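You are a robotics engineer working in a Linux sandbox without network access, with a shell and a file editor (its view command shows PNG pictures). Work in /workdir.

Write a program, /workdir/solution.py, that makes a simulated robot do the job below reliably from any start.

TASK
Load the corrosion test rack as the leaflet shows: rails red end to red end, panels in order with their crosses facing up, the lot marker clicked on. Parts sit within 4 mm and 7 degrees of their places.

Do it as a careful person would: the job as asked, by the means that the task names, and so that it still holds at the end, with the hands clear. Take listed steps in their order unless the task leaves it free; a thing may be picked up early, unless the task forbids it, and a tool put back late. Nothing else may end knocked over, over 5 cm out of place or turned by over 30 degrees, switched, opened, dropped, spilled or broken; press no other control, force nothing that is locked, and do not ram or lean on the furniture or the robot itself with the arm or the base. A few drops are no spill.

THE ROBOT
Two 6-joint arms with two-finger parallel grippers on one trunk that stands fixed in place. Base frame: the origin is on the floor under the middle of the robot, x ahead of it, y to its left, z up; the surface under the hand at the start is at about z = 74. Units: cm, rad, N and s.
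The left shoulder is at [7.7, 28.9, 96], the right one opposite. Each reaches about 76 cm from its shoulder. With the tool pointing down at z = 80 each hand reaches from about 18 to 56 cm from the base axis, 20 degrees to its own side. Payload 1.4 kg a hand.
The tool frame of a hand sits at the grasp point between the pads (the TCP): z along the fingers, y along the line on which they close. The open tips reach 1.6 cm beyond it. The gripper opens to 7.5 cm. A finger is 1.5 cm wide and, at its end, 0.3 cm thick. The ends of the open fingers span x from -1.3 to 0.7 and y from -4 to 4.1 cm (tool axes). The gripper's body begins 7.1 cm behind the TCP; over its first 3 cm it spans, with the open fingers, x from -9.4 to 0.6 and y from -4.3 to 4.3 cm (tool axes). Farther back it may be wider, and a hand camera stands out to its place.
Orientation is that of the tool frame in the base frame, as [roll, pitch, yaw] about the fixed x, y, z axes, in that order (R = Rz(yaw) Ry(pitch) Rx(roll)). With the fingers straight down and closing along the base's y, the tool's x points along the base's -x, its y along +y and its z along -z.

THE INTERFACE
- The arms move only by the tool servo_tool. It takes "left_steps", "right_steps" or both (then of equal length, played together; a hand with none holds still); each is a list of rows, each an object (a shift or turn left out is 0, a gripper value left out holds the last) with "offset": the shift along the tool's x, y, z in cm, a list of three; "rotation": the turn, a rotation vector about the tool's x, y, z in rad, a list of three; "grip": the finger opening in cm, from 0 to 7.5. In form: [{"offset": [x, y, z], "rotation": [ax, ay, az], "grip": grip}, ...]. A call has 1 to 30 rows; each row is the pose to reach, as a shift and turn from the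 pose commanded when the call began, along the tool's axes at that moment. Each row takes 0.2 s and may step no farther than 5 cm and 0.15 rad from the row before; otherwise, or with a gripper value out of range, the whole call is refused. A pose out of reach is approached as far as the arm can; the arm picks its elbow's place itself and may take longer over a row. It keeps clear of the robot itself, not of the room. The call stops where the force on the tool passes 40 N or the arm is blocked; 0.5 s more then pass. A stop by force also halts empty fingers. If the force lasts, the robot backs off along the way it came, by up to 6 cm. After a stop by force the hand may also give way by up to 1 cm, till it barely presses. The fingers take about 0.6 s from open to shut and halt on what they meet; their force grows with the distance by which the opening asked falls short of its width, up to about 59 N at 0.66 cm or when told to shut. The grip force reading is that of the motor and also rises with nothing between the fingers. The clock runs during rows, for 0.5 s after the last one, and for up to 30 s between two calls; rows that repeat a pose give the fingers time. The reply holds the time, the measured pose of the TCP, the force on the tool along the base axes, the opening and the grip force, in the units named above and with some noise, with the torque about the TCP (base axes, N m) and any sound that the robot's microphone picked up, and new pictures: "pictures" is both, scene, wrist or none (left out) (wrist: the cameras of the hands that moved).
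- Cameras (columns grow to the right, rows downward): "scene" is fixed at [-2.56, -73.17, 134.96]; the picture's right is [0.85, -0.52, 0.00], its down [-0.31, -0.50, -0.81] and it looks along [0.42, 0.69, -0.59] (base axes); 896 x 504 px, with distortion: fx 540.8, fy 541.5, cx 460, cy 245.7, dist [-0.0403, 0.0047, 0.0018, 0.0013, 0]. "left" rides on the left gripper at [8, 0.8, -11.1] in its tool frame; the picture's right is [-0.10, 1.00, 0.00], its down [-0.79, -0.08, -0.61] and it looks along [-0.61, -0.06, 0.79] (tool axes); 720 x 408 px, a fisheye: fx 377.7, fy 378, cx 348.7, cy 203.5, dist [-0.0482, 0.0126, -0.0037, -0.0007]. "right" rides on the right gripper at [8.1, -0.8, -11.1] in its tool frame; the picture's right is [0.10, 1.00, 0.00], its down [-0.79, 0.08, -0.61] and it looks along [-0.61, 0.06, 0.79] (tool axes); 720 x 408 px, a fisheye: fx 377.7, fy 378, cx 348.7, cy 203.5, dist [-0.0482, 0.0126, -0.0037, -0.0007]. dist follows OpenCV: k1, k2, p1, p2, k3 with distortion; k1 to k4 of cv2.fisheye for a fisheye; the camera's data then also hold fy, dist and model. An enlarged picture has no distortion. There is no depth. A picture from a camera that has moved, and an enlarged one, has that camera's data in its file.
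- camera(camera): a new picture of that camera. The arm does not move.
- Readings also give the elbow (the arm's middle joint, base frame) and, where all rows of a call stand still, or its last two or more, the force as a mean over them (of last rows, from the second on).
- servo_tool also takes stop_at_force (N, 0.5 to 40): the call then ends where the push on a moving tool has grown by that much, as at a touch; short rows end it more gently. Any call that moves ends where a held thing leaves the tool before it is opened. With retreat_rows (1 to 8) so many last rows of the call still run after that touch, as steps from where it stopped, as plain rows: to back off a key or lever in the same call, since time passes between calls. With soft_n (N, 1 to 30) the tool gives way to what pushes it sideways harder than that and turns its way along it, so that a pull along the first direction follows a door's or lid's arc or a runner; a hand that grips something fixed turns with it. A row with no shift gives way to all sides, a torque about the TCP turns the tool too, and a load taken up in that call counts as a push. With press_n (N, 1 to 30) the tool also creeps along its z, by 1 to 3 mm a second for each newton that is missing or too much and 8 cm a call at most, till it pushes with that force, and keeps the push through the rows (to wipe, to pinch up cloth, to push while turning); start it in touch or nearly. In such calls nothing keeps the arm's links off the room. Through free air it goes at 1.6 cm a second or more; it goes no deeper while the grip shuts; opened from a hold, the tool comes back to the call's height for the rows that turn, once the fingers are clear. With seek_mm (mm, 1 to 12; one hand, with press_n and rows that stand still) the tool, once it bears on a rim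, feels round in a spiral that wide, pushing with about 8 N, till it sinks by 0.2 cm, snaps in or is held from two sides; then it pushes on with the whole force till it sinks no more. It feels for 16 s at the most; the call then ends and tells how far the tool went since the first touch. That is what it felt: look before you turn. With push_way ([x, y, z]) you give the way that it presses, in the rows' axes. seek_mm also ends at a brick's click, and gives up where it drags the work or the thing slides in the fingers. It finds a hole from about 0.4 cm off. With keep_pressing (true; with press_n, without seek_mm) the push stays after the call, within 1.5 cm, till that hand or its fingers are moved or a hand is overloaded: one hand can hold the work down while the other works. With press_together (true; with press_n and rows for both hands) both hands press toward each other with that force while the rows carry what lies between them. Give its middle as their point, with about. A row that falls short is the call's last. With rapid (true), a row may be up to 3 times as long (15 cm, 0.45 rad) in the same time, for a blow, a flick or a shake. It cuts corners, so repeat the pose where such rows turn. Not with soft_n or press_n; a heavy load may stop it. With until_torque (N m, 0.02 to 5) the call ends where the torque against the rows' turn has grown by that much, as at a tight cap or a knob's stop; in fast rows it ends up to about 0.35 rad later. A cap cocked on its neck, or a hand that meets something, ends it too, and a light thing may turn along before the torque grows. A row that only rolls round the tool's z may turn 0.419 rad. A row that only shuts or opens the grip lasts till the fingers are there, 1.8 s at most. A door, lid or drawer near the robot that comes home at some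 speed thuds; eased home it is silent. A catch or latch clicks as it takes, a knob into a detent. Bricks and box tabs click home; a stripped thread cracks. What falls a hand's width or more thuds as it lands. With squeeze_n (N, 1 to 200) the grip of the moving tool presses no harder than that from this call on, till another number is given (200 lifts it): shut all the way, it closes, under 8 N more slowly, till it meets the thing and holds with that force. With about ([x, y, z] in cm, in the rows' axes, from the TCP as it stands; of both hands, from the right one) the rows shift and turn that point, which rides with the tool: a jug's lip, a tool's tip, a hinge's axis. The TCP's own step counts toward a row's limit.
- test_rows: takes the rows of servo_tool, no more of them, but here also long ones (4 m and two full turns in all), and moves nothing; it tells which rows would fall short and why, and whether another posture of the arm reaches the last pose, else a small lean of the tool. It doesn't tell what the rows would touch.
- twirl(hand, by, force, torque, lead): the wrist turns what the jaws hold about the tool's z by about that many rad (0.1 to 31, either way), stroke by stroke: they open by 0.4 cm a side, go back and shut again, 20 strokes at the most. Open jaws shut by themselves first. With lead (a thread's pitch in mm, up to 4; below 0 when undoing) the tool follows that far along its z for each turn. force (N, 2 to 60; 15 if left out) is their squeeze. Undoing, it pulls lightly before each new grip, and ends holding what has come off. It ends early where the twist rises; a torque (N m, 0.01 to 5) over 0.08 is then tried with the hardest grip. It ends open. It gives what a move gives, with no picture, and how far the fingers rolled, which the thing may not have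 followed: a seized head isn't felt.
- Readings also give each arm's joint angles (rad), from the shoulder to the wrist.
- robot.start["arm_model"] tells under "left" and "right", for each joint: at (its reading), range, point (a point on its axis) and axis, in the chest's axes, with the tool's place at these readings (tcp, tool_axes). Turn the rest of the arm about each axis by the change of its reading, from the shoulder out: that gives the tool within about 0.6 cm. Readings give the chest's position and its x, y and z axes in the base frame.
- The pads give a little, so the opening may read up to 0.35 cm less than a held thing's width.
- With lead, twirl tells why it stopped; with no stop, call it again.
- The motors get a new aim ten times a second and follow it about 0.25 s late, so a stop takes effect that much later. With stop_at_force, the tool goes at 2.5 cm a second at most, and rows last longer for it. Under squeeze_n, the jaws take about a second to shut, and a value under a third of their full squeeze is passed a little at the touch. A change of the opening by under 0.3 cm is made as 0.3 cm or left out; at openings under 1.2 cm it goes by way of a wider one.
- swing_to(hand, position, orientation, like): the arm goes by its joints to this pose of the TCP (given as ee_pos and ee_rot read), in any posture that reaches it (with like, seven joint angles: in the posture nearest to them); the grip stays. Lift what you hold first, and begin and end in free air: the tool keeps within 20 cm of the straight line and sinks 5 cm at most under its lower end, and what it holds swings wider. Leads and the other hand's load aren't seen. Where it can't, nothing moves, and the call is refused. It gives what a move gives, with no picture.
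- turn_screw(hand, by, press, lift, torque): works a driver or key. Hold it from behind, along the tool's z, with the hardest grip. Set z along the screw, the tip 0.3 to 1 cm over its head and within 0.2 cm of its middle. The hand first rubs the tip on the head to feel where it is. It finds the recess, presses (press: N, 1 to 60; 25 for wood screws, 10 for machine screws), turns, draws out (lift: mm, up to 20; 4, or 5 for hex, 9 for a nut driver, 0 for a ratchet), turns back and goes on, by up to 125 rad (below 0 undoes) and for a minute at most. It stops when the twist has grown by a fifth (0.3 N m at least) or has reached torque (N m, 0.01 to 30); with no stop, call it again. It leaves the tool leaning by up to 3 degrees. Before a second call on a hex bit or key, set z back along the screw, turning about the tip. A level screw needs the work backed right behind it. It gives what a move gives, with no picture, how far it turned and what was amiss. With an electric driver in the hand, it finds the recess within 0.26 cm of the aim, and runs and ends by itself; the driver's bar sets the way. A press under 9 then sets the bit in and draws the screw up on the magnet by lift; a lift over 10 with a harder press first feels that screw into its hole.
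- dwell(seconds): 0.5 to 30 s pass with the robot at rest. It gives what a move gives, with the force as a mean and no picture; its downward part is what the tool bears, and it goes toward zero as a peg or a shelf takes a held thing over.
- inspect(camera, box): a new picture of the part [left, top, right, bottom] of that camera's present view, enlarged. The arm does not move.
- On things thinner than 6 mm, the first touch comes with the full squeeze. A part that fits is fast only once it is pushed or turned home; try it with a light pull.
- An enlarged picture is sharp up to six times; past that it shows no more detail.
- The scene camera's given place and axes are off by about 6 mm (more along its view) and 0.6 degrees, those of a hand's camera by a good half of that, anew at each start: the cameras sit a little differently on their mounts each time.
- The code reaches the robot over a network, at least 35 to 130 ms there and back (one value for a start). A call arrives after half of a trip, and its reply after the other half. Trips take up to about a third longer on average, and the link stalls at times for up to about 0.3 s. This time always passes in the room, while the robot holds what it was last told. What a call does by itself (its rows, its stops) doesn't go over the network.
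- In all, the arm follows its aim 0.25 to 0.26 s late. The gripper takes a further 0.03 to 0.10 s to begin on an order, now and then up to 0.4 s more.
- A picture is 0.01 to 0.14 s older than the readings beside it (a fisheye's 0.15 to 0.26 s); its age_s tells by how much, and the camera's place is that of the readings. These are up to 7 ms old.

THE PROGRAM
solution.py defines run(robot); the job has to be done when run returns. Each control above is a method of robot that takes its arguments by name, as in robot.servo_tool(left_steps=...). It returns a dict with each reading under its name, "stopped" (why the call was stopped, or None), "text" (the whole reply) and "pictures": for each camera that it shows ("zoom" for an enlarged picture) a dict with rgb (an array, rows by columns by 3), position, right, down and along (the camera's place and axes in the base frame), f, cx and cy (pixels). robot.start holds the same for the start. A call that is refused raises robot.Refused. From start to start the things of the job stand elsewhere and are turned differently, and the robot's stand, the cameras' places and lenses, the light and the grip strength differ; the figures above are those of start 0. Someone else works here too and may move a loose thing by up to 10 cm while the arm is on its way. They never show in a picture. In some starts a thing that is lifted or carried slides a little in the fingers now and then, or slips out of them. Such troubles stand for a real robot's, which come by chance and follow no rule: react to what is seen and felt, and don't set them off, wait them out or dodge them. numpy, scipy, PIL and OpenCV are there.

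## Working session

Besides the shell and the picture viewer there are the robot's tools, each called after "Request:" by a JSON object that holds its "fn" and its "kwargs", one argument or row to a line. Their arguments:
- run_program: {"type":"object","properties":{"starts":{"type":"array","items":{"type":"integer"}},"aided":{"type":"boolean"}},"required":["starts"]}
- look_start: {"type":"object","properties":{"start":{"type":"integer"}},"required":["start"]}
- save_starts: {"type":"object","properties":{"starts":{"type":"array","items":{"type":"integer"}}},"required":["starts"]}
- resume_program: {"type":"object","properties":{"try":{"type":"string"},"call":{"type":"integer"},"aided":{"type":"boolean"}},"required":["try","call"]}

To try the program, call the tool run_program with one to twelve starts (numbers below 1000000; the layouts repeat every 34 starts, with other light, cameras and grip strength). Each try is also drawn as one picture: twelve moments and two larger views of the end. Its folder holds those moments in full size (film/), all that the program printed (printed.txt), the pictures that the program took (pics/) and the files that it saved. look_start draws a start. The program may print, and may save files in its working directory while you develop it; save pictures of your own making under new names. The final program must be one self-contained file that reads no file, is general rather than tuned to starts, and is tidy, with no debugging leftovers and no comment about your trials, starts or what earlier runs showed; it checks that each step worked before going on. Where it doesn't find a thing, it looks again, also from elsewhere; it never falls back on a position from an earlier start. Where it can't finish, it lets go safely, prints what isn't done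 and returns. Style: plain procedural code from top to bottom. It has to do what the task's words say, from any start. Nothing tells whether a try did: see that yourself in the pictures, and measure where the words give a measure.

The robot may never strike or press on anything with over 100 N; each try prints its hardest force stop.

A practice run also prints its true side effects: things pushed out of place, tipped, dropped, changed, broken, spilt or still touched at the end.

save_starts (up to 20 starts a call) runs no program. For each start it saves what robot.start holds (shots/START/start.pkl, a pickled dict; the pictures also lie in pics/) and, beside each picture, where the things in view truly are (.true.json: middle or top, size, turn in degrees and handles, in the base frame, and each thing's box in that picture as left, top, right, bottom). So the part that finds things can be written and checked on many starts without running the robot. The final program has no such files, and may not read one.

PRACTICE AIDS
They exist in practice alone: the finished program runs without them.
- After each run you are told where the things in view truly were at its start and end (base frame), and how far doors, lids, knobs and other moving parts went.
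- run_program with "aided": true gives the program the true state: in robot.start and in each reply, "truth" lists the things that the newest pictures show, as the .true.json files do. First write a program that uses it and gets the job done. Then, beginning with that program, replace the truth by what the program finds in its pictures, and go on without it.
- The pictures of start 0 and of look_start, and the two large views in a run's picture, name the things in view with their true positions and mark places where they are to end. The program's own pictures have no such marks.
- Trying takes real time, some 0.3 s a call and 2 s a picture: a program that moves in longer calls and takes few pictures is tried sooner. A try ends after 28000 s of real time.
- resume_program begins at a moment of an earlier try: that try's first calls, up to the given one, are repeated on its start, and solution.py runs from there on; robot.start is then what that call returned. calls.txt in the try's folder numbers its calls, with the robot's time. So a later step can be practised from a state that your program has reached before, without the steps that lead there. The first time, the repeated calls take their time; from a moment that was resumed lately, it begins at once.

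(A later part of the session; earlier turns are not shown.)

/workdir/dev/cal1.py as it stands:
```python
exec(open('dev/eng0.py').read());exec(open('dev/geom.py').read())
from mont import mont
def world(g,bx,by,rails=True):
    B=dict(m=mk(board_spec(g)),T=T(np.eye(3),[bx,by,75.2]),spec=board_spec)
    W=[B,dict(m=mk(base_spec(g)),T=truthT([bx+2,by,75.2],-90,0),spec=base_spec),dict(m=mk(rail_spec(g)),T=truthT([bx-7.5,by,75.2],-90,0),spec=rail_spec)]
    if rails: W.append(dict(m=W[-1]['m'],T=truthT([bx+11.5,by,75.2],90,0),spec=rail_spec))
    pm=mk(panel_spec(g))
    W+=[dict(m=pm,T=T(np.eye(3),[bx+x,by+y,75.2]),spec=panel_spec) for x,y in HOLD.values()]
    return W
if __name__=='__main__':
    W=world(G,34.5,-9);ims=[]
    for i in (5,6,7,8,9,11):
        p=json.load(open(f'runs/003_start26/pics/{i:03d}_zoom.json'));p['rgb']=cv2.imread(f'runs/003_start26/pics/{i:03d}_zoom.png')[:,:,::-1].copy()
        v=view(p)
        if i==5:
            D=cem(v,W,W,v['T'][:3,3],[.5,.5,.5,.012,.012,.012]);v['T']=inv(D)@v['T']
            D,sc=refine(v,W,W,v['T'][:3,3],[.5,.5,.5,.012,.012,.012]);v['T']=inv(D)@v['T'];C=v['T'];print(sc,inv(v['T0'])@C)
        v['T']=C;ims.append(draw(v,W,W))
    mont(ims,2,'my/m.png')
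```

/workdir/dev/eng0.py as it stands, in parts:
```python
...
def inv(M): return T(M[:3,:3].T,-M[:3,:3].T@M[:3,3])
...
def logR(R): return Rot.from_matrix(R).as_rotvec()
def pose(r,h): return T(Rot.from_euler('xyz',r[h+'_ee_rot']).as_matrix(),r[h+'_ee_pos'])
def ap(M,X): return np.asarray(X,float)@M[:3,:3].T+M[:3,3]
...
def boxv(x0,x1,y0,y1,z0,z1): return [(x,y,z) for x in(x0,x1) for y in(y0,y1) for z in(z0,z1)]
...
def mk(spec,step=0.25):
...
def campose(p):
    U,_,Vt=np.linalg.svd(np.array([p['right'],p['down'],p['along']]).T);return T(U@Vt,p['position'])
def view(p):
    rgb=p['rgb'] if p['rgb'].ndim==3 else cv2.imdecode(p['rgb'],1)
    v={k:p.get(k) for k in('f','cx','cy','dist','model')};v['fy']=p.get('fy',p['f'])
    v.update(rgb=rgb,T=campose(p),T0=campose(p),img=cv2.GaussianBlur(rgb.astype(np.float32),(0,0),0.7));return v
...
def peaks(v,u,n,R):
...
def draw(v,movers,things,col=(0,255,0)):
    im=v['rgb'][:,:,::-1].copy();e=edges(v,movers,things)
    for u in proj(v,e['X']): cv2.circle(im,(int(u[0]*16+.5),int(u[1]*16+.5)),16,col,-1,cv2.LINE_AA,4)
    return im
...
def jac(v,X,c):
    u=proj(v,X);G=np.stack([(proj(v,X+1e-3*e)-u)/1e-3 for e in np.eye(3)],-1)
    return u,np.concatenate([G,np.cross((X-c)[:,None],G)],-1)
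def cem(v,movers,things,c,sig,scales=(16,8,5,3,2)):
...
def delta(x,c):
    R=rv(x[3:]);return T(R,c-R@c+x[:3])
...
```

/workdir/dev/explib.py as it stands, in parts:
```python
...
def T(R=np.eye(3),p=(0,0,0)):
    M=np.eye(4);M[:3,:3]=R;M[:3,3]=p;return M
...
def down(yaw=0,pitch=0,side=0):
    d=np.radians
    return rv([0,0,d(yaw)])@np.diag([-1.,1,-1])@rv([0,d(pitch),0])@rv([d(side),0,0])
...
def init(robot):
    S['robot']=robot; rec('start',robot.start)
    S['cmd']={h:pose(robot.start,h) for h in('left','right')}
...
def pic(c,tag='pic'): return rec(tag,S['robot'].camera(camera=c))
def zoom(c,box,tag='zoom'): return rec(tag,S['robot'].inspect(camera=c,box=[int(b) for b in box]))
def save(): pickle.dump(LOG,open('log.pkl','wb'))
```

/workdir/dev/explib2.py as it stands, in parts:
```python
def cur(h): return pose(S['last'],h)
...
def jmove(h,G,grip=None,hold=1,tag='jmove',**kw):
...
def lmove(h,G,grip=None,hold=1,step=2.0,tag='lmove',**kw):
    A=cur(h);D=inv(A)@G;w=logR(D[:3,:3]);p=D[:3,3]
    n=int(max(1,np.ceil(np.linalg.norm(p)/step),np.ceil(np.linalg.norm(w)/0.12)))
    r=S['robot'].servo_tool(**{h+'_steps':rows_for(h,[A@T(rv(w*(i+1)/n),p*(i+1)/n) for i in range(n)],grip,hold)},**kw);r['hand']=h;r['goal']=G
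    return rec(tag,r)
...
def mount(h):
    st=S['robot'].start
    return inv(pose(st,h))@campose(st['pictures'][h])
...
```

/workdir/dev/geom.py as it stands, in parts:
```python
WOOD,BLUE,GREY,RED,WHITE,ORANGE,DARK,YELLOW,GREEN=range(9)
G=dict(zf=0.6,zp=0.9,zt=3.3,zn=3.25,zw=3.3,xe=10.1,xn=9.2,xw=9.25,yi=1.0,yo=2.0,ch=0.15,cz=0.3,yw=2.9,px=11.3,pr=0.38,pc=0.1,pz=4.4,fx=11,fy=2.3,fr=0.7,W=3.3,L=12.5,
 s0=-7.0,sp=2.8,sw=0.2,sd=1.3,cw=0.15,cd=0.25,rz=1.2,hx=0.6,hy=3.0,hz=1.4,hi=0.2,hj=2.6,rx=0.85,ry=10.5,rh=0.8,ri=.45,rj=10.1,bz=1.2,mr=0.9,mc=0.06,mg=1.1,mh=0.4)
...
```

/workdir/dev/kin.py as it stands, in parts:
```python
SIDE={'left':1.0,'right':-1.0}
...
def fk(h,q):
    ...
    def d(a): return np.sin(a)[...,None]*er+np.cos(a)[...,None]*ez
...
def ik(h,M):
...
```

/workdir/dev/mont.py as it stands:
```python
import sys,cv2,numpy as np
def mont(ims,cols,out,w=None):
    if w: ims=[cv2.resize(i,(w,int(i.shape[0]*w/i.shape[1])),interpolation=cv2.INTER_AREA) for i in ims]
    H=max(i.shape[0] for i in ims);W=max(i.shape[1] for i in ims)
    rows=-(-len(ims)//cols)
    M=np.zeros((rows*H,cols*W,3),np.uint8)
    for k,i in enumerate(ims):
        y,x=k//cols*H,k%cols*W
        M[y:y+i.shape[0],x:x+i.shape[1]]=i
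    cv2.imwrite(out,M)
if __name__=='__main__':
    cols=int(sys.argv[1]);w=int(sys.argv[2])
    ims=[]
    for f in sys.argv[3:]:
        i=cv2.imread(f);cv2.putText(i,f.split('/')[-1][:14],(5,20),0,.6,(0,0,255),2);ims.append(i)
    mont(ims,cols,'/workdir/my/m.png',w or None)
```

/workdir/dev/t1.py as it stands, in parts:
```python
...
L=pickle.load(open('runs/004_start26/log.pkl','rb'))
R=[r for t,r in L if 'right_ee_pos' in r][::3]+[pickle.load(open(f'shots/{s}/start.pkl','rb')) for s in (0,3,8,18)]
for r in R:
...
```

View /workdir/my/m.png

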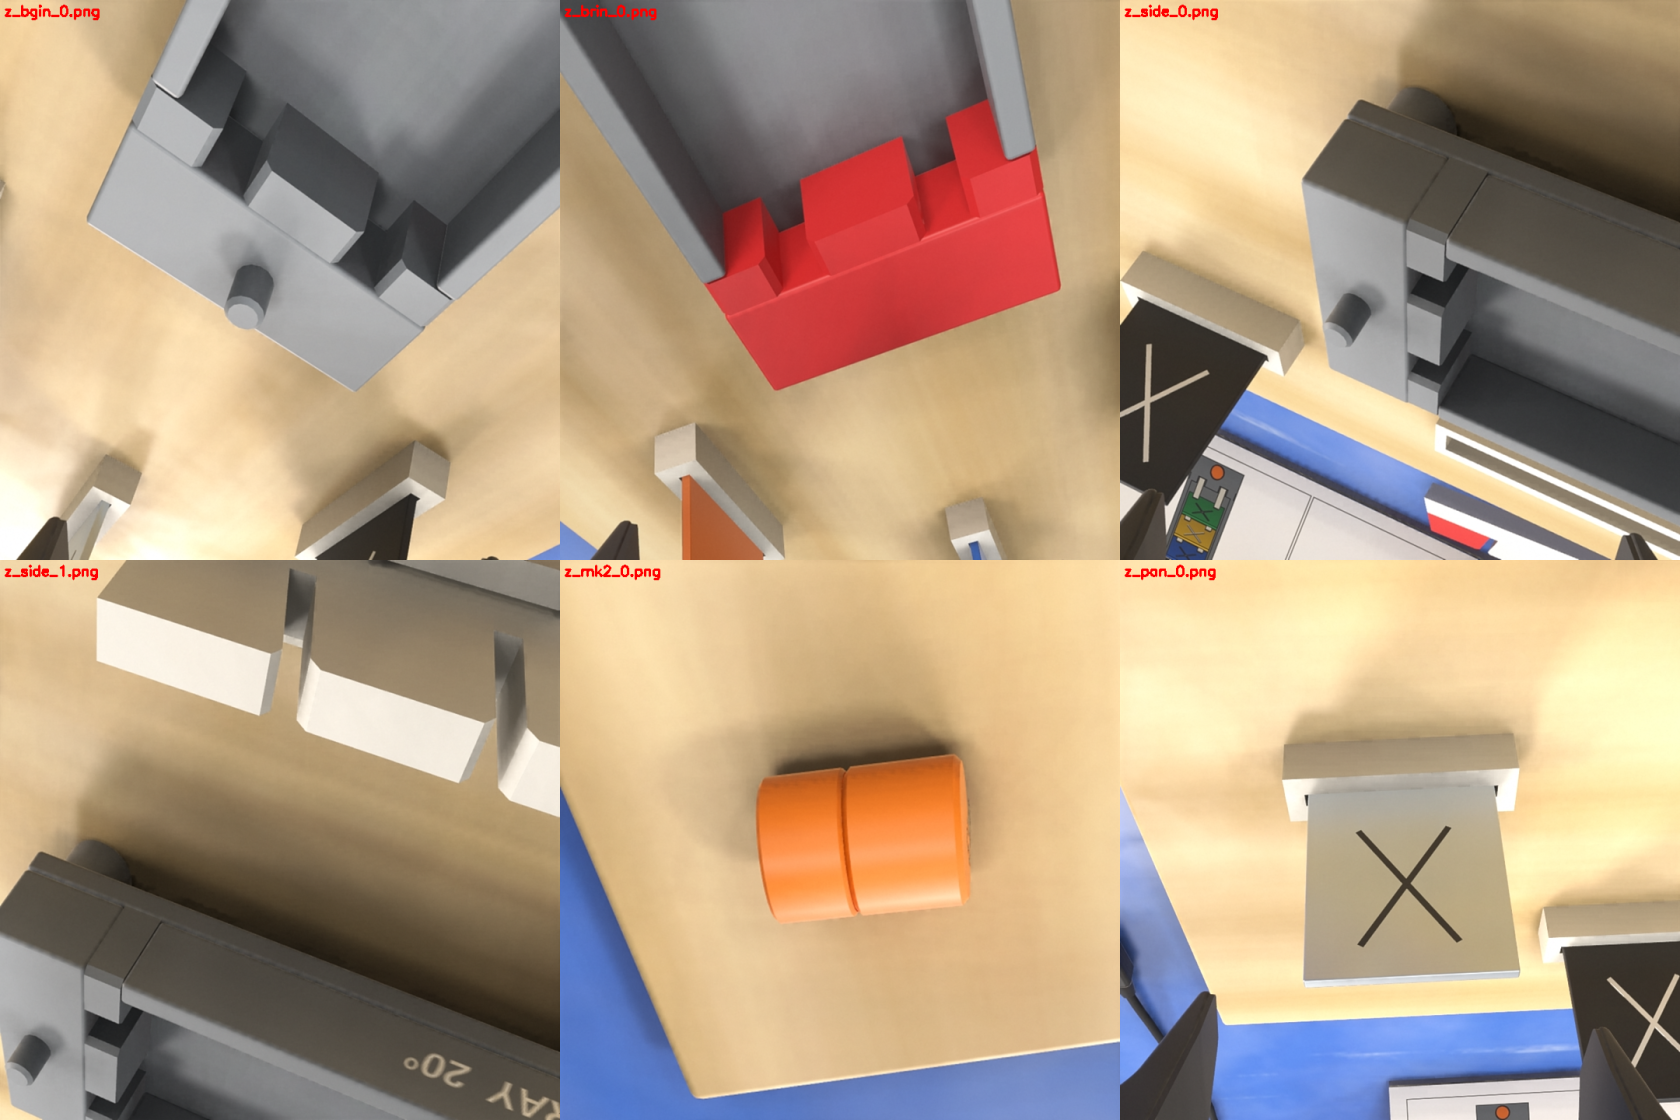

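```bash
cd /workdir; rm my/m.png; time python3 dev/cal1.py
```

```text
0.60914042769032 [[ 1.     0.012 -0.005  0.266]
 [-0.012  1.     0.005 -0.3  ]
 [ 0.005 -0.004  1.    -0.086]
 [ 0.     0.     0.     1.   ]]
real	0m1.844s
user	0m1.759s
sys	0m0.224s
```

View /workdir/my/m.png

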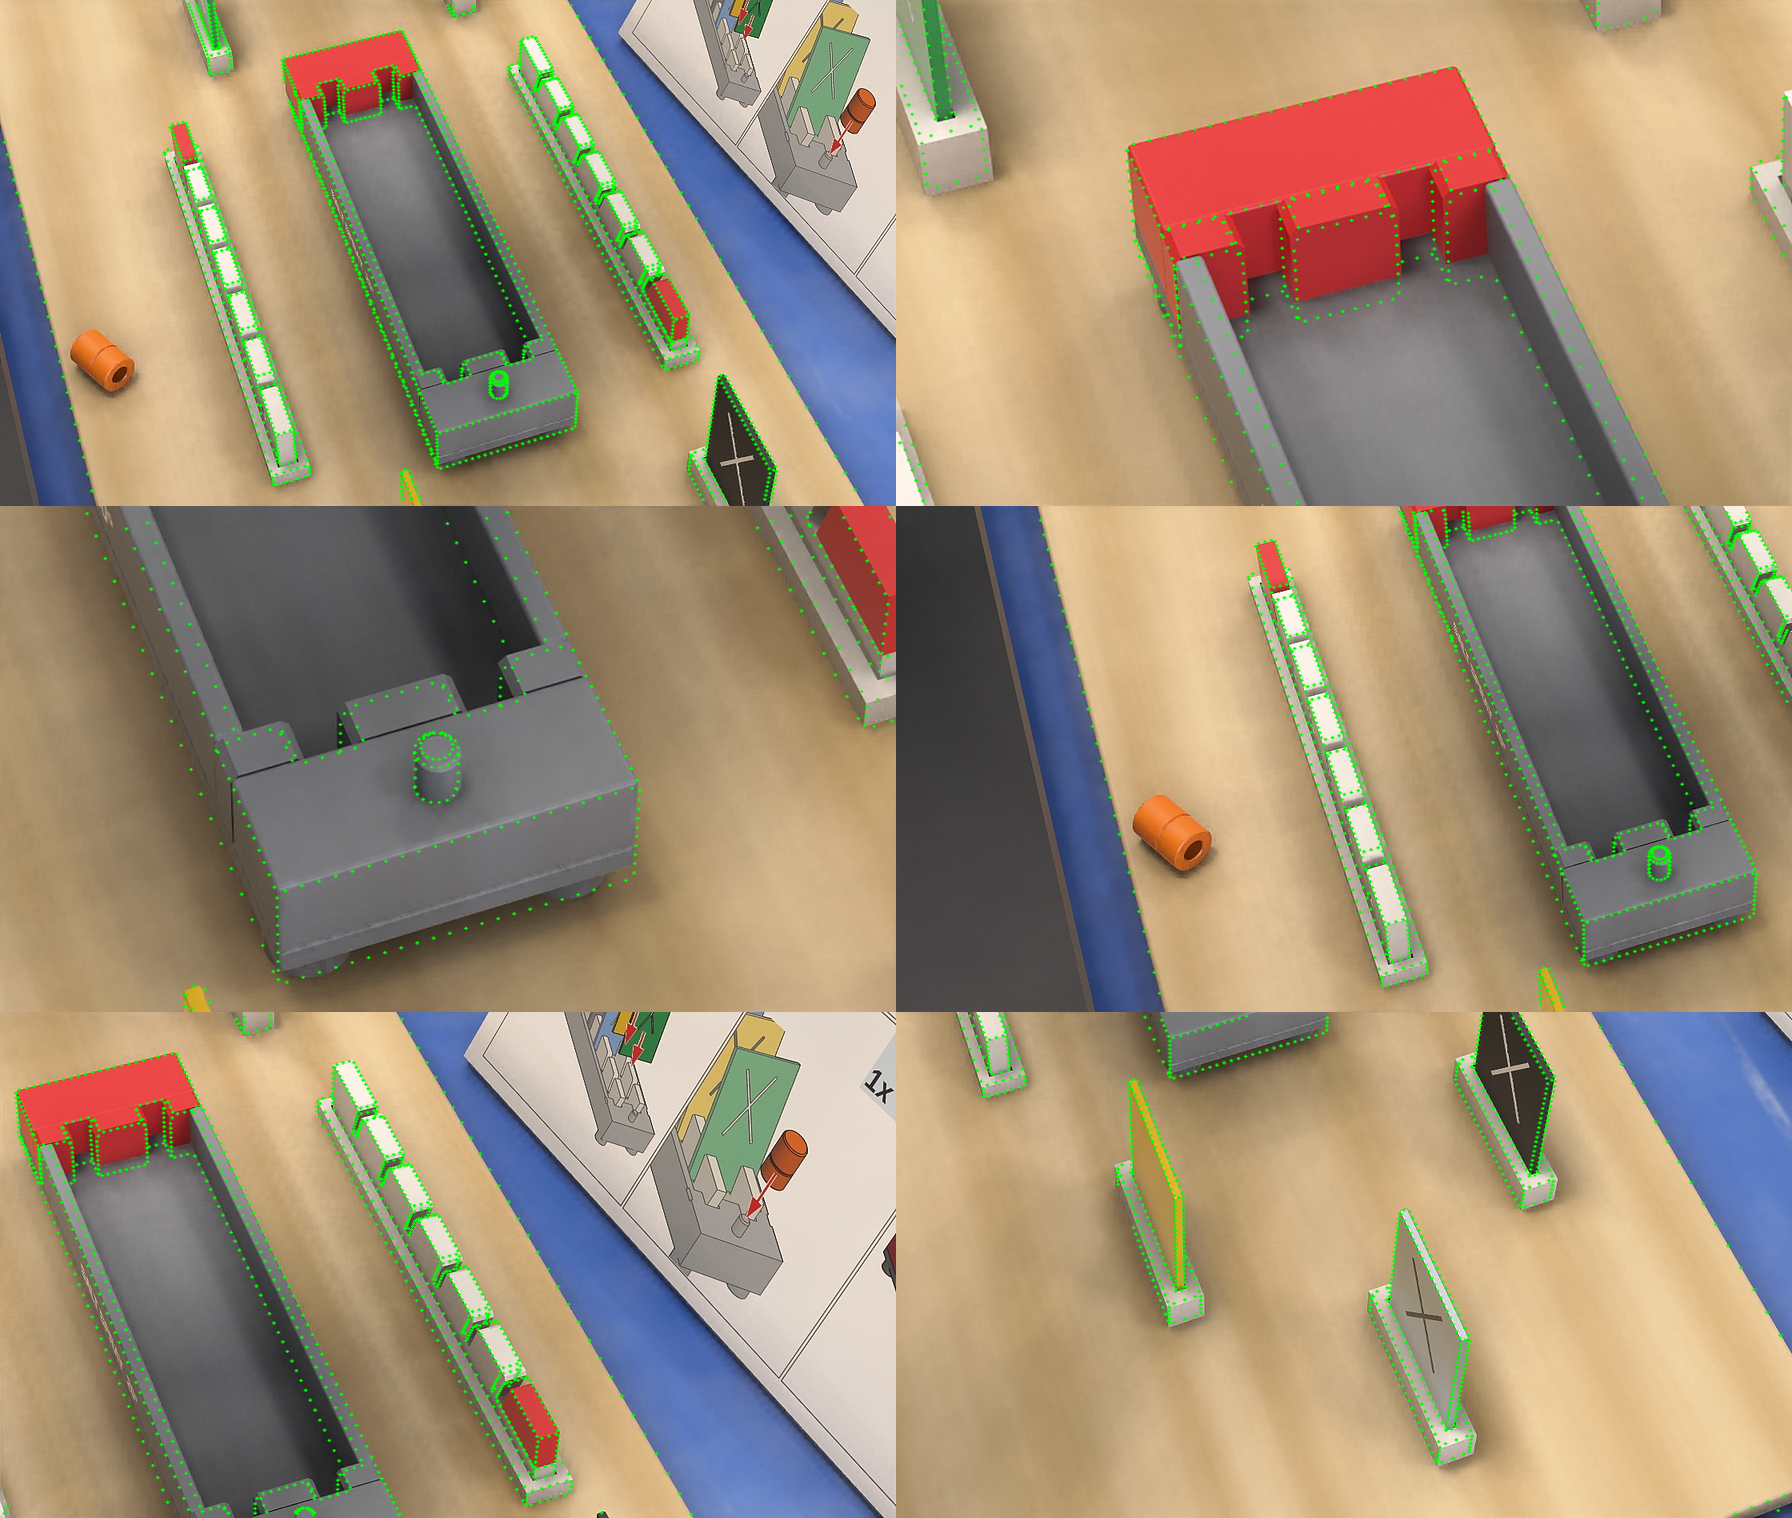

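```bash
cd /workdir; cat >> dev/geom.py <<'E'
G.update(zf=0.8,zp=1.2,xe=10.07,zn=3.3,zt=3.3,zw=3.3)
G.update(ft=1.6,fx0=0.55,fx1=0.6,fx2=0.6,fw0=0.28,fw1=0.85,fw2=2.5,fz1=-1.2,fz2=-5.5,fi0=0.0,fi1=0.0,fi2=0.0,fo0=0.55,fo1=0.6,fo2=0.6,fb0=-0.9,fb1=-3.3,fb2=-7.5)
def finger_spec(g,op):
    S=[]
    for s in(-1,1):
        def sec(k,z): return [(x,s*(op/2+y),z) for x,y in((g['fx%d'%k],g['fi%d'%k]),(g['fo%d'%k],g['fw%d'%k]),(g['fb%d'%k],g['fi%d'%k]),(g['fb%d'%k],g['fw%d'%k]))]
        S.append((sec(0,g['ft'])+sec(1,g['fz1']),DARK));S.append((sec(1,g['fz1'])+sec(2,g['fz2']),DARK))
    return S
def palm_spec(op):
    return [(boxv(-9.4,0.9,s*(op/2-.1),s*(op/2+2.7),-7.2,-5.4),DARK) for s in(-1,1)]+[(boxv(-9.4,0.6,-5,5,-10,-6.7),DARK)]
E
cat > dev/cal2.py <<'E'
exec(open('dev/eng0.py').read());exec(open('dev/geom.py').read())
from mont import mont
L=pickle.load(open('runs/004_start26/log.pkl','rb'));ims=[]
last={}
for i,(t,r) in enumerate(L):
    last.update({k:v for k,v in r.items() if k!='pictures'})
    for c,p in r['pictures'].items():
        if i in(6,8,14,15) :
            v=view(p);M=pose(last,'right');op=last['right_opening']
            F=dict(m=mk(finger_spec(G,op)),T=M);P=dict(m=mk(palm_spec(op)),T=M)
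            ims.append(draw(v,[F,P],[F,P]));print(i,c,op,(inv(M)@v['T'])[:3,3])
mont([ims[1],ims[3],ims[0],ims[2]],2,'my/m.png')
E
rm my/m.png; python3 dev/cal2.py
```

```text
6 right 1.48 [  7.997  -0.683 -11.139]
8 zoom 1.48 [  7.997  -0.683 -11.139]
14 zoom 7.51 [  8.009  -0.665 -11.136]Traceback (most recent call last):
  File "/workdir/dev/cal2.py", line 12, in <module>
    mont([ims[1],ims[3],ims[0],ims[2]],2,'my/m.png')
                 ~~~^^^
IndexError: list index out of range
```

View /workdir/my/m.png

```text
The path /workdir/my/m.png does not exist. Please provide a valid path.
```

```bash
cd /workdir; sed -i 's/(6,8,14,15)/(6,8,13,14)/; s/ims\[1\],ims\[3\],ims\[0\],ims\[2\]/ims[1],ims[3]/' dev/cal2.py; python3 dev/cal2.py
```

```text
6 right 1.48 [  7.997  -0.683 -11.139]
8 zoom 1.48 [  7.997  -0.683 -11.139]
13 right 7.51 [  8.009  -0.665 -11.136]
14 zoom 7.51 [  8.009  -0.665 -11.136]
```

View /workdir/my/m.png

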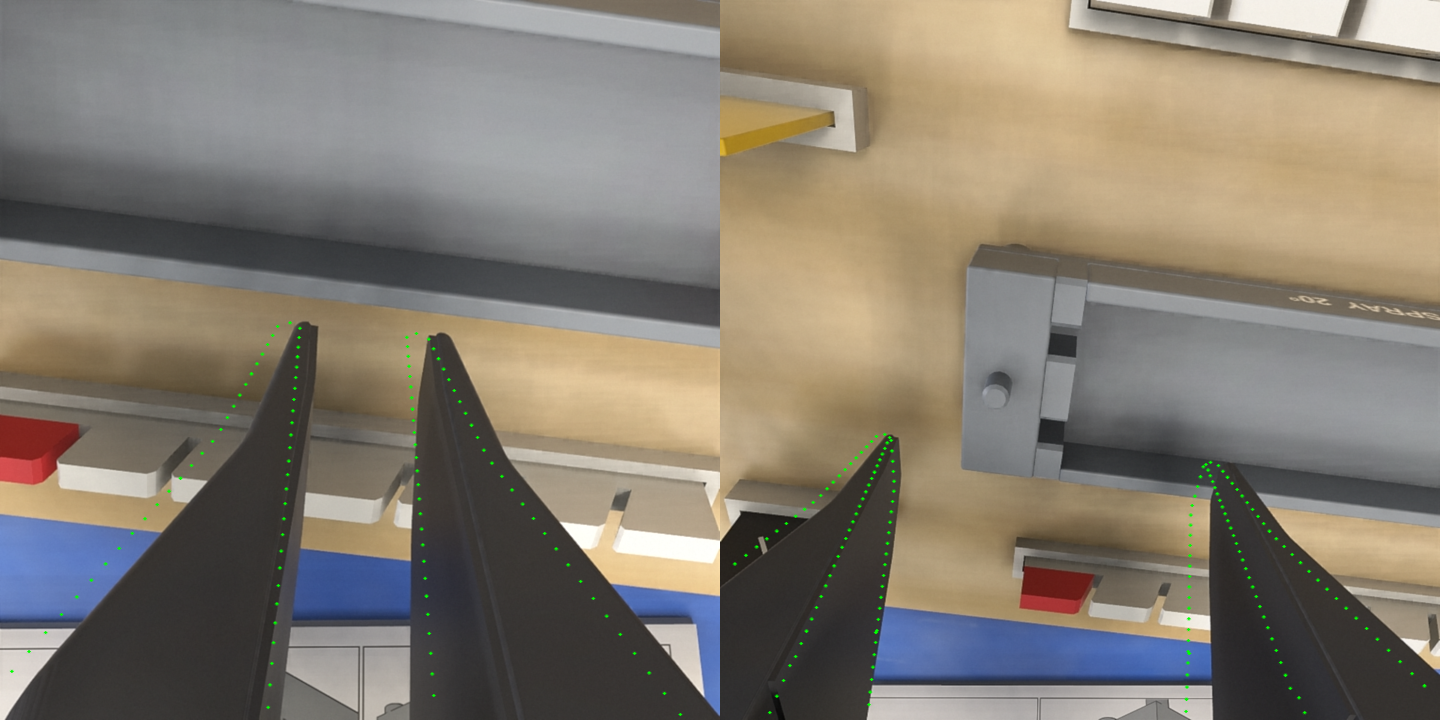

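```bash
cd /workdir; cat > dev/e3.py <<'E'
PTS=np.array([[0,4.3,1.6],[0,-4.3,1.6],[-9.4,6,-6],[-9.4,-6,-6],[10,0,-12],[-9,0,-18],[1,6,-6],[1,-6,-6]])
def safe(h,q):
    M,(sh,el,wr,W)=fk(h,q)
    P=np.einsum('...ij,kj->...ki',M[...,:3,:3],PTS)+M[...,None,:3,3]
    return P[...,2].min()>84.5 and (P[...,0]-0.4*(P[...,2]-74)).max()<53 and P[...,0].min()>19 and W[...,0].max()<56
def run(robot):
    init(robot)
    rng=np.random.default_rng(int(robot.start['right_ee_pos'][0]*100))
    park={h:T(down(SIDE[h]*30),[30,SIDE[h]*48,100]) for h in SIDE}
    jmove('left',park['left'])
    for h in('right','left'):
        jmove(h,T(down(0),[36,-12,92]))
        for g in(7.5,4.0,1.5,0.0):
            lmove(h,cur(h),grip=g,hold=4);pic(h,'fing');zoom(h,[190,110,510,250],'fing')
        lmove(h,cur(h),grip=3,hold=3)
        n=0
        while n<14:
            G=T(down(rng.uniform(-130,130),rng.uniform(-45,35),rng.uniform(-25,25)),[rng.uniform(28,54),rng.uniform(-35,10)+(h=='left')*10,rng.uniform(86,92)])
            q,room=ik(h,G)
            if room<0.1 or not safe(h,np.linspace(ik(h,cur(h))[0],q,15)):continue
            C=G@mount(h);d=C[:3,2]*.9-C[:3,1]*.35;X=C[:3,3]+d*(75-C[2,3])/d[2]
            if d[2]>-.6 or not(33<X[0]<54 and -35<X[1]<8):continue
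            n+=1
            jmove(h,G,hold=1);pic(h,'post')
            if n>12:
                for dv in([0,0,0],[0,.3,0],[0,-.3,0],[.3,0,0],[-.3,0,0],[0,0,.3],[0,0,-.3]):
                    lmove(h,T(np.eye(3),dv)@G,hold=1);pic(h,'small')
        jmove(h,T(down(0),[36,-12,96]))
        jmove(h,park[h])
    save()
E
cat dev/explib.py dev/kin.py dev/explib2.py dev/e3.py > solution.py
```

```text
(no output)
```

Request:
{"fn": "run_program", "kwargs": {
  "starts": [14,25,10,32]
}}

```text
start 14: the program crashed; ended at 86 s after 76 calls; force stops 0; side effects: none; picture: runs/006_start14/film.png
truly, at the start (base frame, cm): panel rack base middle [46.5, -14.0, 77.4], turned -90.0 degrees; slotted rail middle [37.0, -14.0, 76.7], turned -90.0 degrees; slotted rail middle [56.0, -14.0, 76.7], turned 90.0 degrees; zinc plated test panel middle [47.5, -41.0, 78.9], turned 180.0 degrees; copper plated test panel middle [54.5, 5.0, 78.9], turned 0.0 degrees; black oxide test panel middle [54.5, -33.0, 78.9], turned 180.0 degrees; blue painted test panel middle [47.5, 13.0, 78.9], turned 180.0 degrees; yellow painted test panel middle [40.5, -33.0, 78.9], turned 0.0 degrees; green painted test panel middle [40.5, 5.0, 78.9], turned 180.0 degrees; lot marker middle [37.8, -44.7, 76.1], turned -10.0 degrees; corrosion test kit board middle [44.5, -14.0, 75.3], turned -90.0 degrees; red banana plug middle [55.2, 24.5, 74.6], turned -90.0 degrees; red banana plug middle [55.2, 28.5, 74.6], turned -90.0 degrees
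truly, at the end (base frame, cm): panel rack base middle [46.5, -14.0, 77.4], turned -90.0 degrees; slotted rail middle [37.0, -14.0, 76.7], turned -90.0 degrees; slotted rail middle [56.0, -14.0, 76.7], turned 90.0 degrees; zinc plated test panel middle [47.5, -41.0, 78.9], turned 180.0 degrees; copper plated test panel middle [54.5, 5.0, 78.9], turned 0.0 degrees; black oxide test panel middle [54.5, -33.0, 78.9], turned 180.0 degrees; blue painted test panel middle [47.5, 13.0, 78.9], turned 180.0 degrees; yellow painted test panel middle [40.5, -33.0, 78.9], turned 0.0 degrees; green painted test panel middle [40.5, 5.0, 78.9], turned 180.0 degrees; lot marker middle [37.8, -44.7, 76.1], turned -10.0 degrees; black banana plug middle [55.2, -52.5, 74.6], turned -90.0 degrees; black banana plug middle [55.2, -56.5, 74.6], turned -90.0 degrees; yellow banana plug middle [55.2, 37.0, 74.6], turned -90.0 degrees; green banana plug middle [55.2, -61.0, 74.6], turned -90.0 degrees; yellow banana plug middle [55.2, 33.0, 74.6], turned -90.0 degrees; green banana plug middle [55.2, -65.0, 74.6], turned -90.0 degrees
Traceback (most recent call last):
  File "solution.py", line 158, in run
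    jmove(h,T(down(0),[36,-12,92]))
    ~~~~~^^^^^^^^^^^^^^^^^^^^^^^^^^
  File "solution.py", line 96, in jmove
    assert room>0,(tag,q1,room)
           ^^^^^^
AssertionError: ('jmove', array([0.88454841, 1.20481225, 0.2404    , 1.6963804 , 1.57079633,
       0.88454841]), np.float64(-0.4378243049355227))

start 25: the program crashed; ended at 81 s after 73 calls; force stops 0; side effects: none; picture: runs/006_start25/film.png
truly, at the start (base frame, cm): panel rack base middle [46.5, -14.0, 77.4], turned -90.0 degrees; slotted rail middle [37.0, -14.0, 76.7], turned -90.0 degrees; slotted rail middle [56.0, -14.0, 76.7], turned 90.0 degrees; zinc plated test panel middle [47.5, -41.0, 78.9], turned 180.0 degrees; copper plated test panel middle [54.5, 5.0, 78.9], turned 0.0 degrees; black oxide test panel middle [54.5, -33.0, 78.9], turned 180.0 degrees; blue painted test panel middle [47.5, 13.0, 78.9], turned 180.0 degrees; yellow painted test panel middle [40.5, -33.0, 78.9], turned 0.0 degrees; green painted test panel middle [40.5, 5.0, 78.9], turned 180.0 degrees; lot marker middle [41.9, -39.4, 76.1], turned 18.0 degrees; corrosion test kit board middle [44.5, -14.0, 75.3], turned -90.0 degrees; red banana plug middle [55.2, 24.5, 74.6], turned -90.0 degrees; red banana plug middle [55.2, 28.5, 74.6], turned -90.0 degrees; yellow banana plug middle [55.2, 33.0, 74.6], turned -90.0 degrees; yellow banana plug middle [55.2, 37.0, 74.6], turned -90.0 degrees
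truly, at the end (base frame, cm): panel rack base middle [46.5, -14.0, 77.4], turned -90.0 degrees; slotted rail middle [37.0, -14.0, 76.7], turned -90.0 degrees; slotted rail middle [56.0, -14.0, 76.7], turned 90.0 degrees; zinc plated test panel middle [47.5, -41.0, 78.9], turned 180.0 degrees; copper plated test panel middle [54.5, 5.0, 78.9], turned 0.0 degrees; black oxide test panel middle [54.5, -33.0, 78.9], turned 180.0 degrees; blue painted test panel middle [47.5, 13.0, 78.9], turned 180.0 degrees; yellow painted test panel middle [40.5, -33.0, 78.9], turned 0.0 degrees; green painted test panel middle [40.5, 5.0, 78.9], turned 180.0 degrees; lot marker middle [41.9, -39.4, 76.1], turned 18.0 degrees; black banana plug middle [55.2, -52.5, 74.6], turned -90.0 degrees; black banana plug middle [55.2, -56.5, 74.6], turned -90.0 degrees; yellow banana plug middle [55.2, 37.0, 74.6], turned -90.0 degrees; green banana plug middle [55.2, -61.0, 74.6], turned -90.0 degrees; yellow banana plug middle [55.2, 33.0, 74.6], turned -90.0 degrees; green banana plug middle [55.2, -65.0, 74.6], turned -90.0 degrees
Traceback (most recent call last):
  File "solution.py", line 158, in run
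    jmove(h,T(down(0),[36,-12,92]))
    ~~~~~^^^^^^^^^^^^^^^^^^^^^^^^^^
  File "solution.py", line 96, in jmove
    assert room>0,(tag,q1,room)
           ^^^^^^
AssertionError: ('jmove', array([0.88454841, 1.20481225, 0.2404    , 1.6963804 , 1.57079633,
       0.88454841]), np.float64(-0.4378243049355227))

start 10: the program crashed; ended at 91 s after 75 calls; force stops 0; side effects: none; picture: runs/006_start10/film.png
truly, at the start (base frame, cm): panel rack base middle [42.3, -15.0, 77.4], turned -89.0 degrees; slotted rail middle [32.8, -15.2, 76.7], turned -89.0 degrees; slotted rail middle [51.8, -14.8, 76.7], turned 91.0 degrees; zinc plated test panel middle [43.8, -42.0, 78.9], turned -179.0 degrees; copper plated test panel middle [50.0, 4.2, 78.9], turned 1.0 degrees; black oxide test panel middle [50.7, -33.8, 78.9], turned -179.0 degrees; blue painted test panel middle [42.8, 12.0, 78.9], turned -179.0 degrees; yellow painted test panel middle [36.7, -34.1, 78.9], turned 1.0 degrees; green painted test panel middle [36.0, 3.9, 78.9], turned -179.0 degrees; lot marker middle [31.1, -47.5, 76.1], turned 3.0 degrees; corrosion test kit board middle [40.3, -15.0, 75.3], turned -89.0 degrees; black banana plug middle [50.2, -52.5, 74.6], turned -90.0 degrees; black banana plug middle [50.2, -56.5, 74.6], turned -90.0 degrees; green banana plug middle [50.2, -61.0, 74.6], turned -90.0 degrees; red banana plug middle [50.2, 24.5, 74.6], turned -90.0 degrees; green banana plug middle [50.2, -65.0, 74.6], turned -90.0 degrees
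truly, at the end (base frame, cm): panel rack base middle [42.3, -15.0, 77.4], turned -89.0 degrees; slotted rail middle [32.8, -15.2, 76.7], turned -89.0 degrees; slotted rail middle [51.8, -14.8, 76.7], turned 91.0 degrees; zinc plated test panel middle [43.8, -42.0, 78.9], turned -179.0 degrees; copper plated test panel middle [50.0, 4.2, 78.9], turned 1.0 degrees; black oxide test panel middle [50.7, -33.8, 78.9], turned -179.0 degrees; blue painted test panel middle [42.8, 12.0, 78.9], turned -179.0 degrees; yellow painted test panel middle [36.7, -34.1, 78.9], turned 1.0 degrees; green painted test panel middle [36.0, 3.9, 78.9], turned -179.0 degrees; lot marker middle [31.1, -47.5, 76.1], turned 3.0 degrees; black banana plug middle [50.2, -52.5, 74.6], turned -90.0 degrees; black banana plug middle [50.2, -56.5, 74.6], turned -90.0 degrees; yellow banana plug middle [50.2, 37.0, 74.6], turned -90.0 degrees; green banana plug middle [50.2, -61.0, 74.6], turned -90.0 degrees; yellow banana plug middle [50.2, 33.0, 74.6], turned -90.0 degrees; green banana plug middle [50.2, -65.0, 74.6], turned -90.0 degrees
Traceback (most recent call last):
  File "solution.py", line 158, in run
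    jmove(h,T(down(0),[36,-12,92]))
    ~~~~~^^^^^^^^^^^^^^^^^^^^^^^^^^
  File "solution.py", line 96, in jmove
    assert room>0,(tag,q1,room)
           ^^^^^^
AssertionError: ('jmove', array([0.88454841, 1.20481225, 0.2404    , 1.6963804 , 1.57079633,
       0.88454841]), np.float64(-0.4378243049355227))

start 32: the program crashed; ended at 91 s after 75 calls; force stops 0; side effects: none; picture: runs/006_start32/film.png
truly, at the start (base frame, cm): panel rack base middle [46.5, -23.8, 77.4], turned -91.0 degrees; slotted rail middle [37.0, -23.7, 76.7], turned -91.0 degrees; slotted rail middle [56.0, -23.9, 76.7], turned 89.0 degrees; zinc plated test panel middle [47.2, -50.8, 78.9], turned 179.0 degrees; copper plated test panel middle [54.7, -4.9, 78.9], turned -1.0 degrees; black oxide test panel middle [54.3, -42.9, 78.9], turned 179.0 degrees; blue painted test panel middle [47.8, 3.2, 78.9], turned 179.0 degrees; yellow painted test panel middle [40.3, -42.8, 78.9], turned -1.0 degrees; green painted test panel middle [40.7, -4.8, 78.9], turned 179.0 degrees; lot marker middle [43.3, -54.1, 76.1], turned -24.0 degrees; corrosion test kit board middle [44.5, -23.8, 75.3], turned -91.0 degrees; red banana plug middle [55.2, 14.5, 74.6], turned -90.0 degrees; red banana plug middle [55.2, 18.5, 74.6], turned -90.0 degrees; yellow banana plug middle [55.2, 23.0, 74.6], turned -90.0 degrees; yellow banana plug middle [55.2, 27.0, 74.6], turned -90.0 degrees
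truly, at the end (base frame, cm): panel rack base middle [46.5, -23.8, 77.4], turned -91.0 degrees; slotted rail middle [37.0, -23.7, 76.7], turned -91.0 degrees; slotted rail middle [56.0, -23.9, 76.7], turned 89.0 degrees; zinc plated test panel middle [47.2, -50.8, 78.9], turned 179.0 degrees; copper plated test panel middle [54.7, -4.9, 78.9], turned -1.0 degrees; black oxide test panel middle [54.3, -42.9, 78.9], turned 179.0 degrees; blue painted test panel middle [47.8, 3.2, 78.9], turned 179.0 degrees; yellow painted test panel middle [40.3, -42.8, 78.9], turned -1.0 degrees; green painted test panel middle [40.7, -4.8, 78.9], turned 179.0 degrees; lot marker middle [43.3, -54.1, 76.1], turned -24.0 degrees; corrosion test kit board middle [44.5, -23.8, 75.3], turned -91.0 degrees; black banana plug middle [55.2, -62.5, 74.6], turned -90.0 degrees; black banana plug middle [55.2, -66.5, 74.6], turned -90.0 degrees; green banana plug middle [55.2, -71.0, 74.6], turned -90.0 degrees
Traceback (most recent call last):
  File "solution.py", line 158, in run
    jmove(h,T(down(0),[36,-12,92]))
    ~~~~~^^^^^^^^^^^^^^^^^^^^^^^^^^
  File "solution.py", line 96, in jmove
    assert room>0,(tag,q1,room)
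           ^^^^^^
AssertionError: ('jmove', array([0.88454841, 1.20481225, 0.2404    , 1.6963804 , 1.57079633,
       0.88454841]), np.float64(-0.4378243049355227))
```

```bash
cd /workdir; ls runs
```

```text
003_start26
004_start26
005_start29
006_start10
006_start14
006_start25
006_start32
```

```bash
cd /workdir; ls runs/006_start14/pics | grep png | tr '\n' ' '; cat > dev/bundle.py <<'E'
def load(f):
    p=json.load(open(f[:-4]+'.json'));p['rgb']=cv2.imread(f)[:,:,::-1].copy()
    for k in('position','dist'):
        if k in p:p[k]=np.array(p[k])
    return p
def verts(spec): return np.vstack([np.array(V,float) for V,c in spec])
def bundle(groups,g,names,sgs,sig,sil=False,psig=0.3):
    # groups: dict(views, make(g)->(movers,things), x)
    g=dict(g);g0=dict(g)
    for sg in sgs:
        K=len(names);H=np.eye(K)*20/psig**2;rhs=-H@np.array([g[k]-g0[k] for k in names]);back=[];tot=[];cache={}
        for gr in groups:
            mv,th=gr['make'](g);rows=[];c=gr['views'][0]['T'][:3,3]
            for t in mv:
                key=id(t['m'])
                if key not in cache:
                    V=verts(t['spec'](g));m=t['m']
                    dV=np.stack([(verts(t['spec'](dict(g,**{k:g[k]+1e-4})))-V)/1e-4 for k in names],-1)
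                    cache[key]=(m,dV[m['i']]*(1-m['t'][...,None])+dV[m['j']]*m['t'][...,None])
            for v in gr['views']:
                e=edges(v,mv,th)
                if sil: e={k:a[e['ca']!=e['cb']] for k,a in e.items()}
                if len(e['X'])<5:continue
                u,J=jac(v,e['X'],c);Jn=np.einsum('ni,nij->nj',e['n'],J)
                dP=np.zeros((len(u),3,K))
                for k,t in enumerate(mv): s=e['own']==k;dP[s]=np.einsum('ab,nbk->nak',t['T'][:3,:3],cache[id(t['m'])][1][e['idx'][s]])
                Js=np.einsum('na,nak->nk',Jn[:,:3],dP)
                sv=sg*max(1,v['f']/900)**.7
                s,w=peaks(v,u,e['n'],int(3*sv+1));p=w*np.exp(-.5*(s/sv)**2);W=p.sum(1);r=(p*s).sum(1)/(W+1e-9);tot.append(p.max(1).mean());W=W/(W+.2)/max(1,v['f']/900)
                rows.append((Jn,Js,r,W))
            Jn,Js,r,W=[np.concatenate(a) for a in zip(*rows)]
            P=np.diag(20/np.array(sig)**2);x=gr.setdefault('x',np.zeros(6))
            A=np.linalg.inv(Jn.T@(Jn*W[:,None])+P);B=Jn.T@(Js*W[:,None]);a=Jn.T@(W*r)-P@x
            H+=Js.T@(Js*W[:,None])-B.T@A@B;rhs+=Js.T@(W*r)-B.T@A@a;back.append((A,B,a,c))
        d=np.linalg.solve(H,rhs)
        for k,x in zip(names,d):g[k]+=x
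        for gr,(A,B,a,c) in zip(groups,back):
            x=A@(a-B@d);gr['x']+=x
            for v in gr['views']:v['T']=inv(delta(x,c))@v['T']
        print(sg,round(np.mean(tot),3),end='; ',flush=True)
    sd=np.sqrt(np.diag(np.linalg.inv(H))*5)
    print();print(', '.join(f'{k}={g[k]:.3f}({s:.3f})' for k,s in zip(names,sd)))
    return g
E
cat > dev/cal3.py <<'E'
exec(open('dev/eng0.py').read());exec(open('dev/geom.py').read());exec(open('dev/bundle.py').read())
from mont import mont
groups=[];MC={}
def fm(g,op):
    k=(op,tuple(g.values()))
    if k not in MC:MC[k]=(mk(finger_spec(g,op),0.15),mk(palm_spec(op)))
    return MC[k]
class V(dict):pass
def maker(ops):
    pass
# the opening differs between views: one group per start, fingers modelled per view through a shifted copy
def one(g,s):
    return [x for x in finger_spec(g,0)[(0 if s<0 else 2):(2 if s<0 else 4)]]
for s in range(34):
    st=pickle.load(open(f'shots/{s}/start.pkl','rb'))
    for h in('left','right'):
        if s%2==(h=='left'):continue
        v=view(st['pictures'][h]);v['T']=inv(pose(st,h))@v['T'];v['op']=7.5;groups.append(dict(views=[v]))
for s in(14,25,10,32):
    st=pickle.load(open(f'shots/{s}/start.pkl','rb'));M=inv(pose(st,'right'))@campose(st['pictures']['right'])
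    fs=sorted(glob.glob(f'runs/006_start{s}/pics/*_zoom.png'));vs=[]
    for f,op in zip(fs,(7.5,4.0,1.5,0.0)):
        v=view(load(f));v['T']=M.copy();v['op']=op;vs.append(v)
    groups.append(dict(views=vs))
HM={}
def make(g):
    k=tuple(g.values())
    if k not in HM:HM[k]=[mk(one(g,s),0.15) for s in(-1,1)]
    F=[dict(m=m,T=np.eye(4),spec=(lambda g,s=s:one(g,s)),s=s) for m,s in zip(HM[k],(-1,1))]
    return F,F
_e=edges
def edges(v,mv,th):
    for t in mv:t['T']=T(np.eye(3),[0,t['s']*v['op']/2,0])
    e=_e(v,mv,th);return {k:a[e['X'][:,2]>-4.0] for k,a in e.items()}
for gr in groups:
    gr['make']=make;mv,th=make(G);v=gr['views'][0];c=v['T'][:3,3]
    D=cem(v,mv,th,c,[.25,.25,.25,.004,.004,.004],(8,5,3,2));gr['x']=np.r_[ap(D,c)-c,logR(D[:3,:3])]
    for v in gr['views']:v['T']=inv(D)@v['T']
names='ft fx0 fx1 fx2 fw0 fw1 fw2 fz1 fi1 fi0 fi2 fo1 fo2 fb0 fb1 fb2'.split()
g=bundle(groups,G,names,[6,5,4,3,3,2,2,1.5,1.5,1,1,1],[.2,.2,.2,.004,.004,.004],sil=True,psig=0.2)
X=np.array([gr['x'] for gr in groups]);print(X.mean(0),X.std(0))
mv,th=make(g)
mont([draw(v,mv,th) for v in groups[-1]['views'][::2]],2,'my/m.png')
E
rm my/m.png; time python3 dev/cal3.py
```

```text
000_left.png 000_right.png 000_scene.png 005_right.png 006_zoom.png 008_right.png 009_zoom.png 011_right.png 012_zoom.png 015_right.png 016_zoom.png 020_right.png 022_right.png 025_right.png 027_right.png 030_right.png 034_right.png 036_right.png 038_right.png 041_right.png 045_right.png 047_right.png 049_right.png 053_right.png 055_right.png 057_right.png 059_right.png 062_right.png 064_right.png 066_right.png 068_right.png 071_right.png 073_right.png 075_right.png 077_right.png 079_right.png 082_right.png 084_right.png 086_right.png 6 0.871; 5 0.894; 4 0.885; 3 0.86; 3 0.886; 2 0.842; 2 0.858; 1.5 0.823;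 1.5 0.832; 1 0.784; 1 0.796; 1 0.8; 
ft=1.462(0.025), fx0=0.538(0.024), fx1=0.745(0.082), fx2=0.599(0.100), fw0=0.290(0.006), fw1=0.744(0.009), fw2=2.502(0.030), fz1=-1.243(0.023), fi1=0.063(0.005), fi0=-0.001(0.005), fi2=0.450(0.018), fo1=0.584(0.016), fo2=0.609(0.030), fb0=-0.671(0.024), fb1=-2.927(0.024), fb2=-7.240(0.077)
[ 0.058 -0.045 -0.011  0.001  0.     0.   ] [0.289 0.229 0.247 0.002 0.001 0.001]
real	0m18.174s
user	0m16.166s
sys	0m2.124s
```

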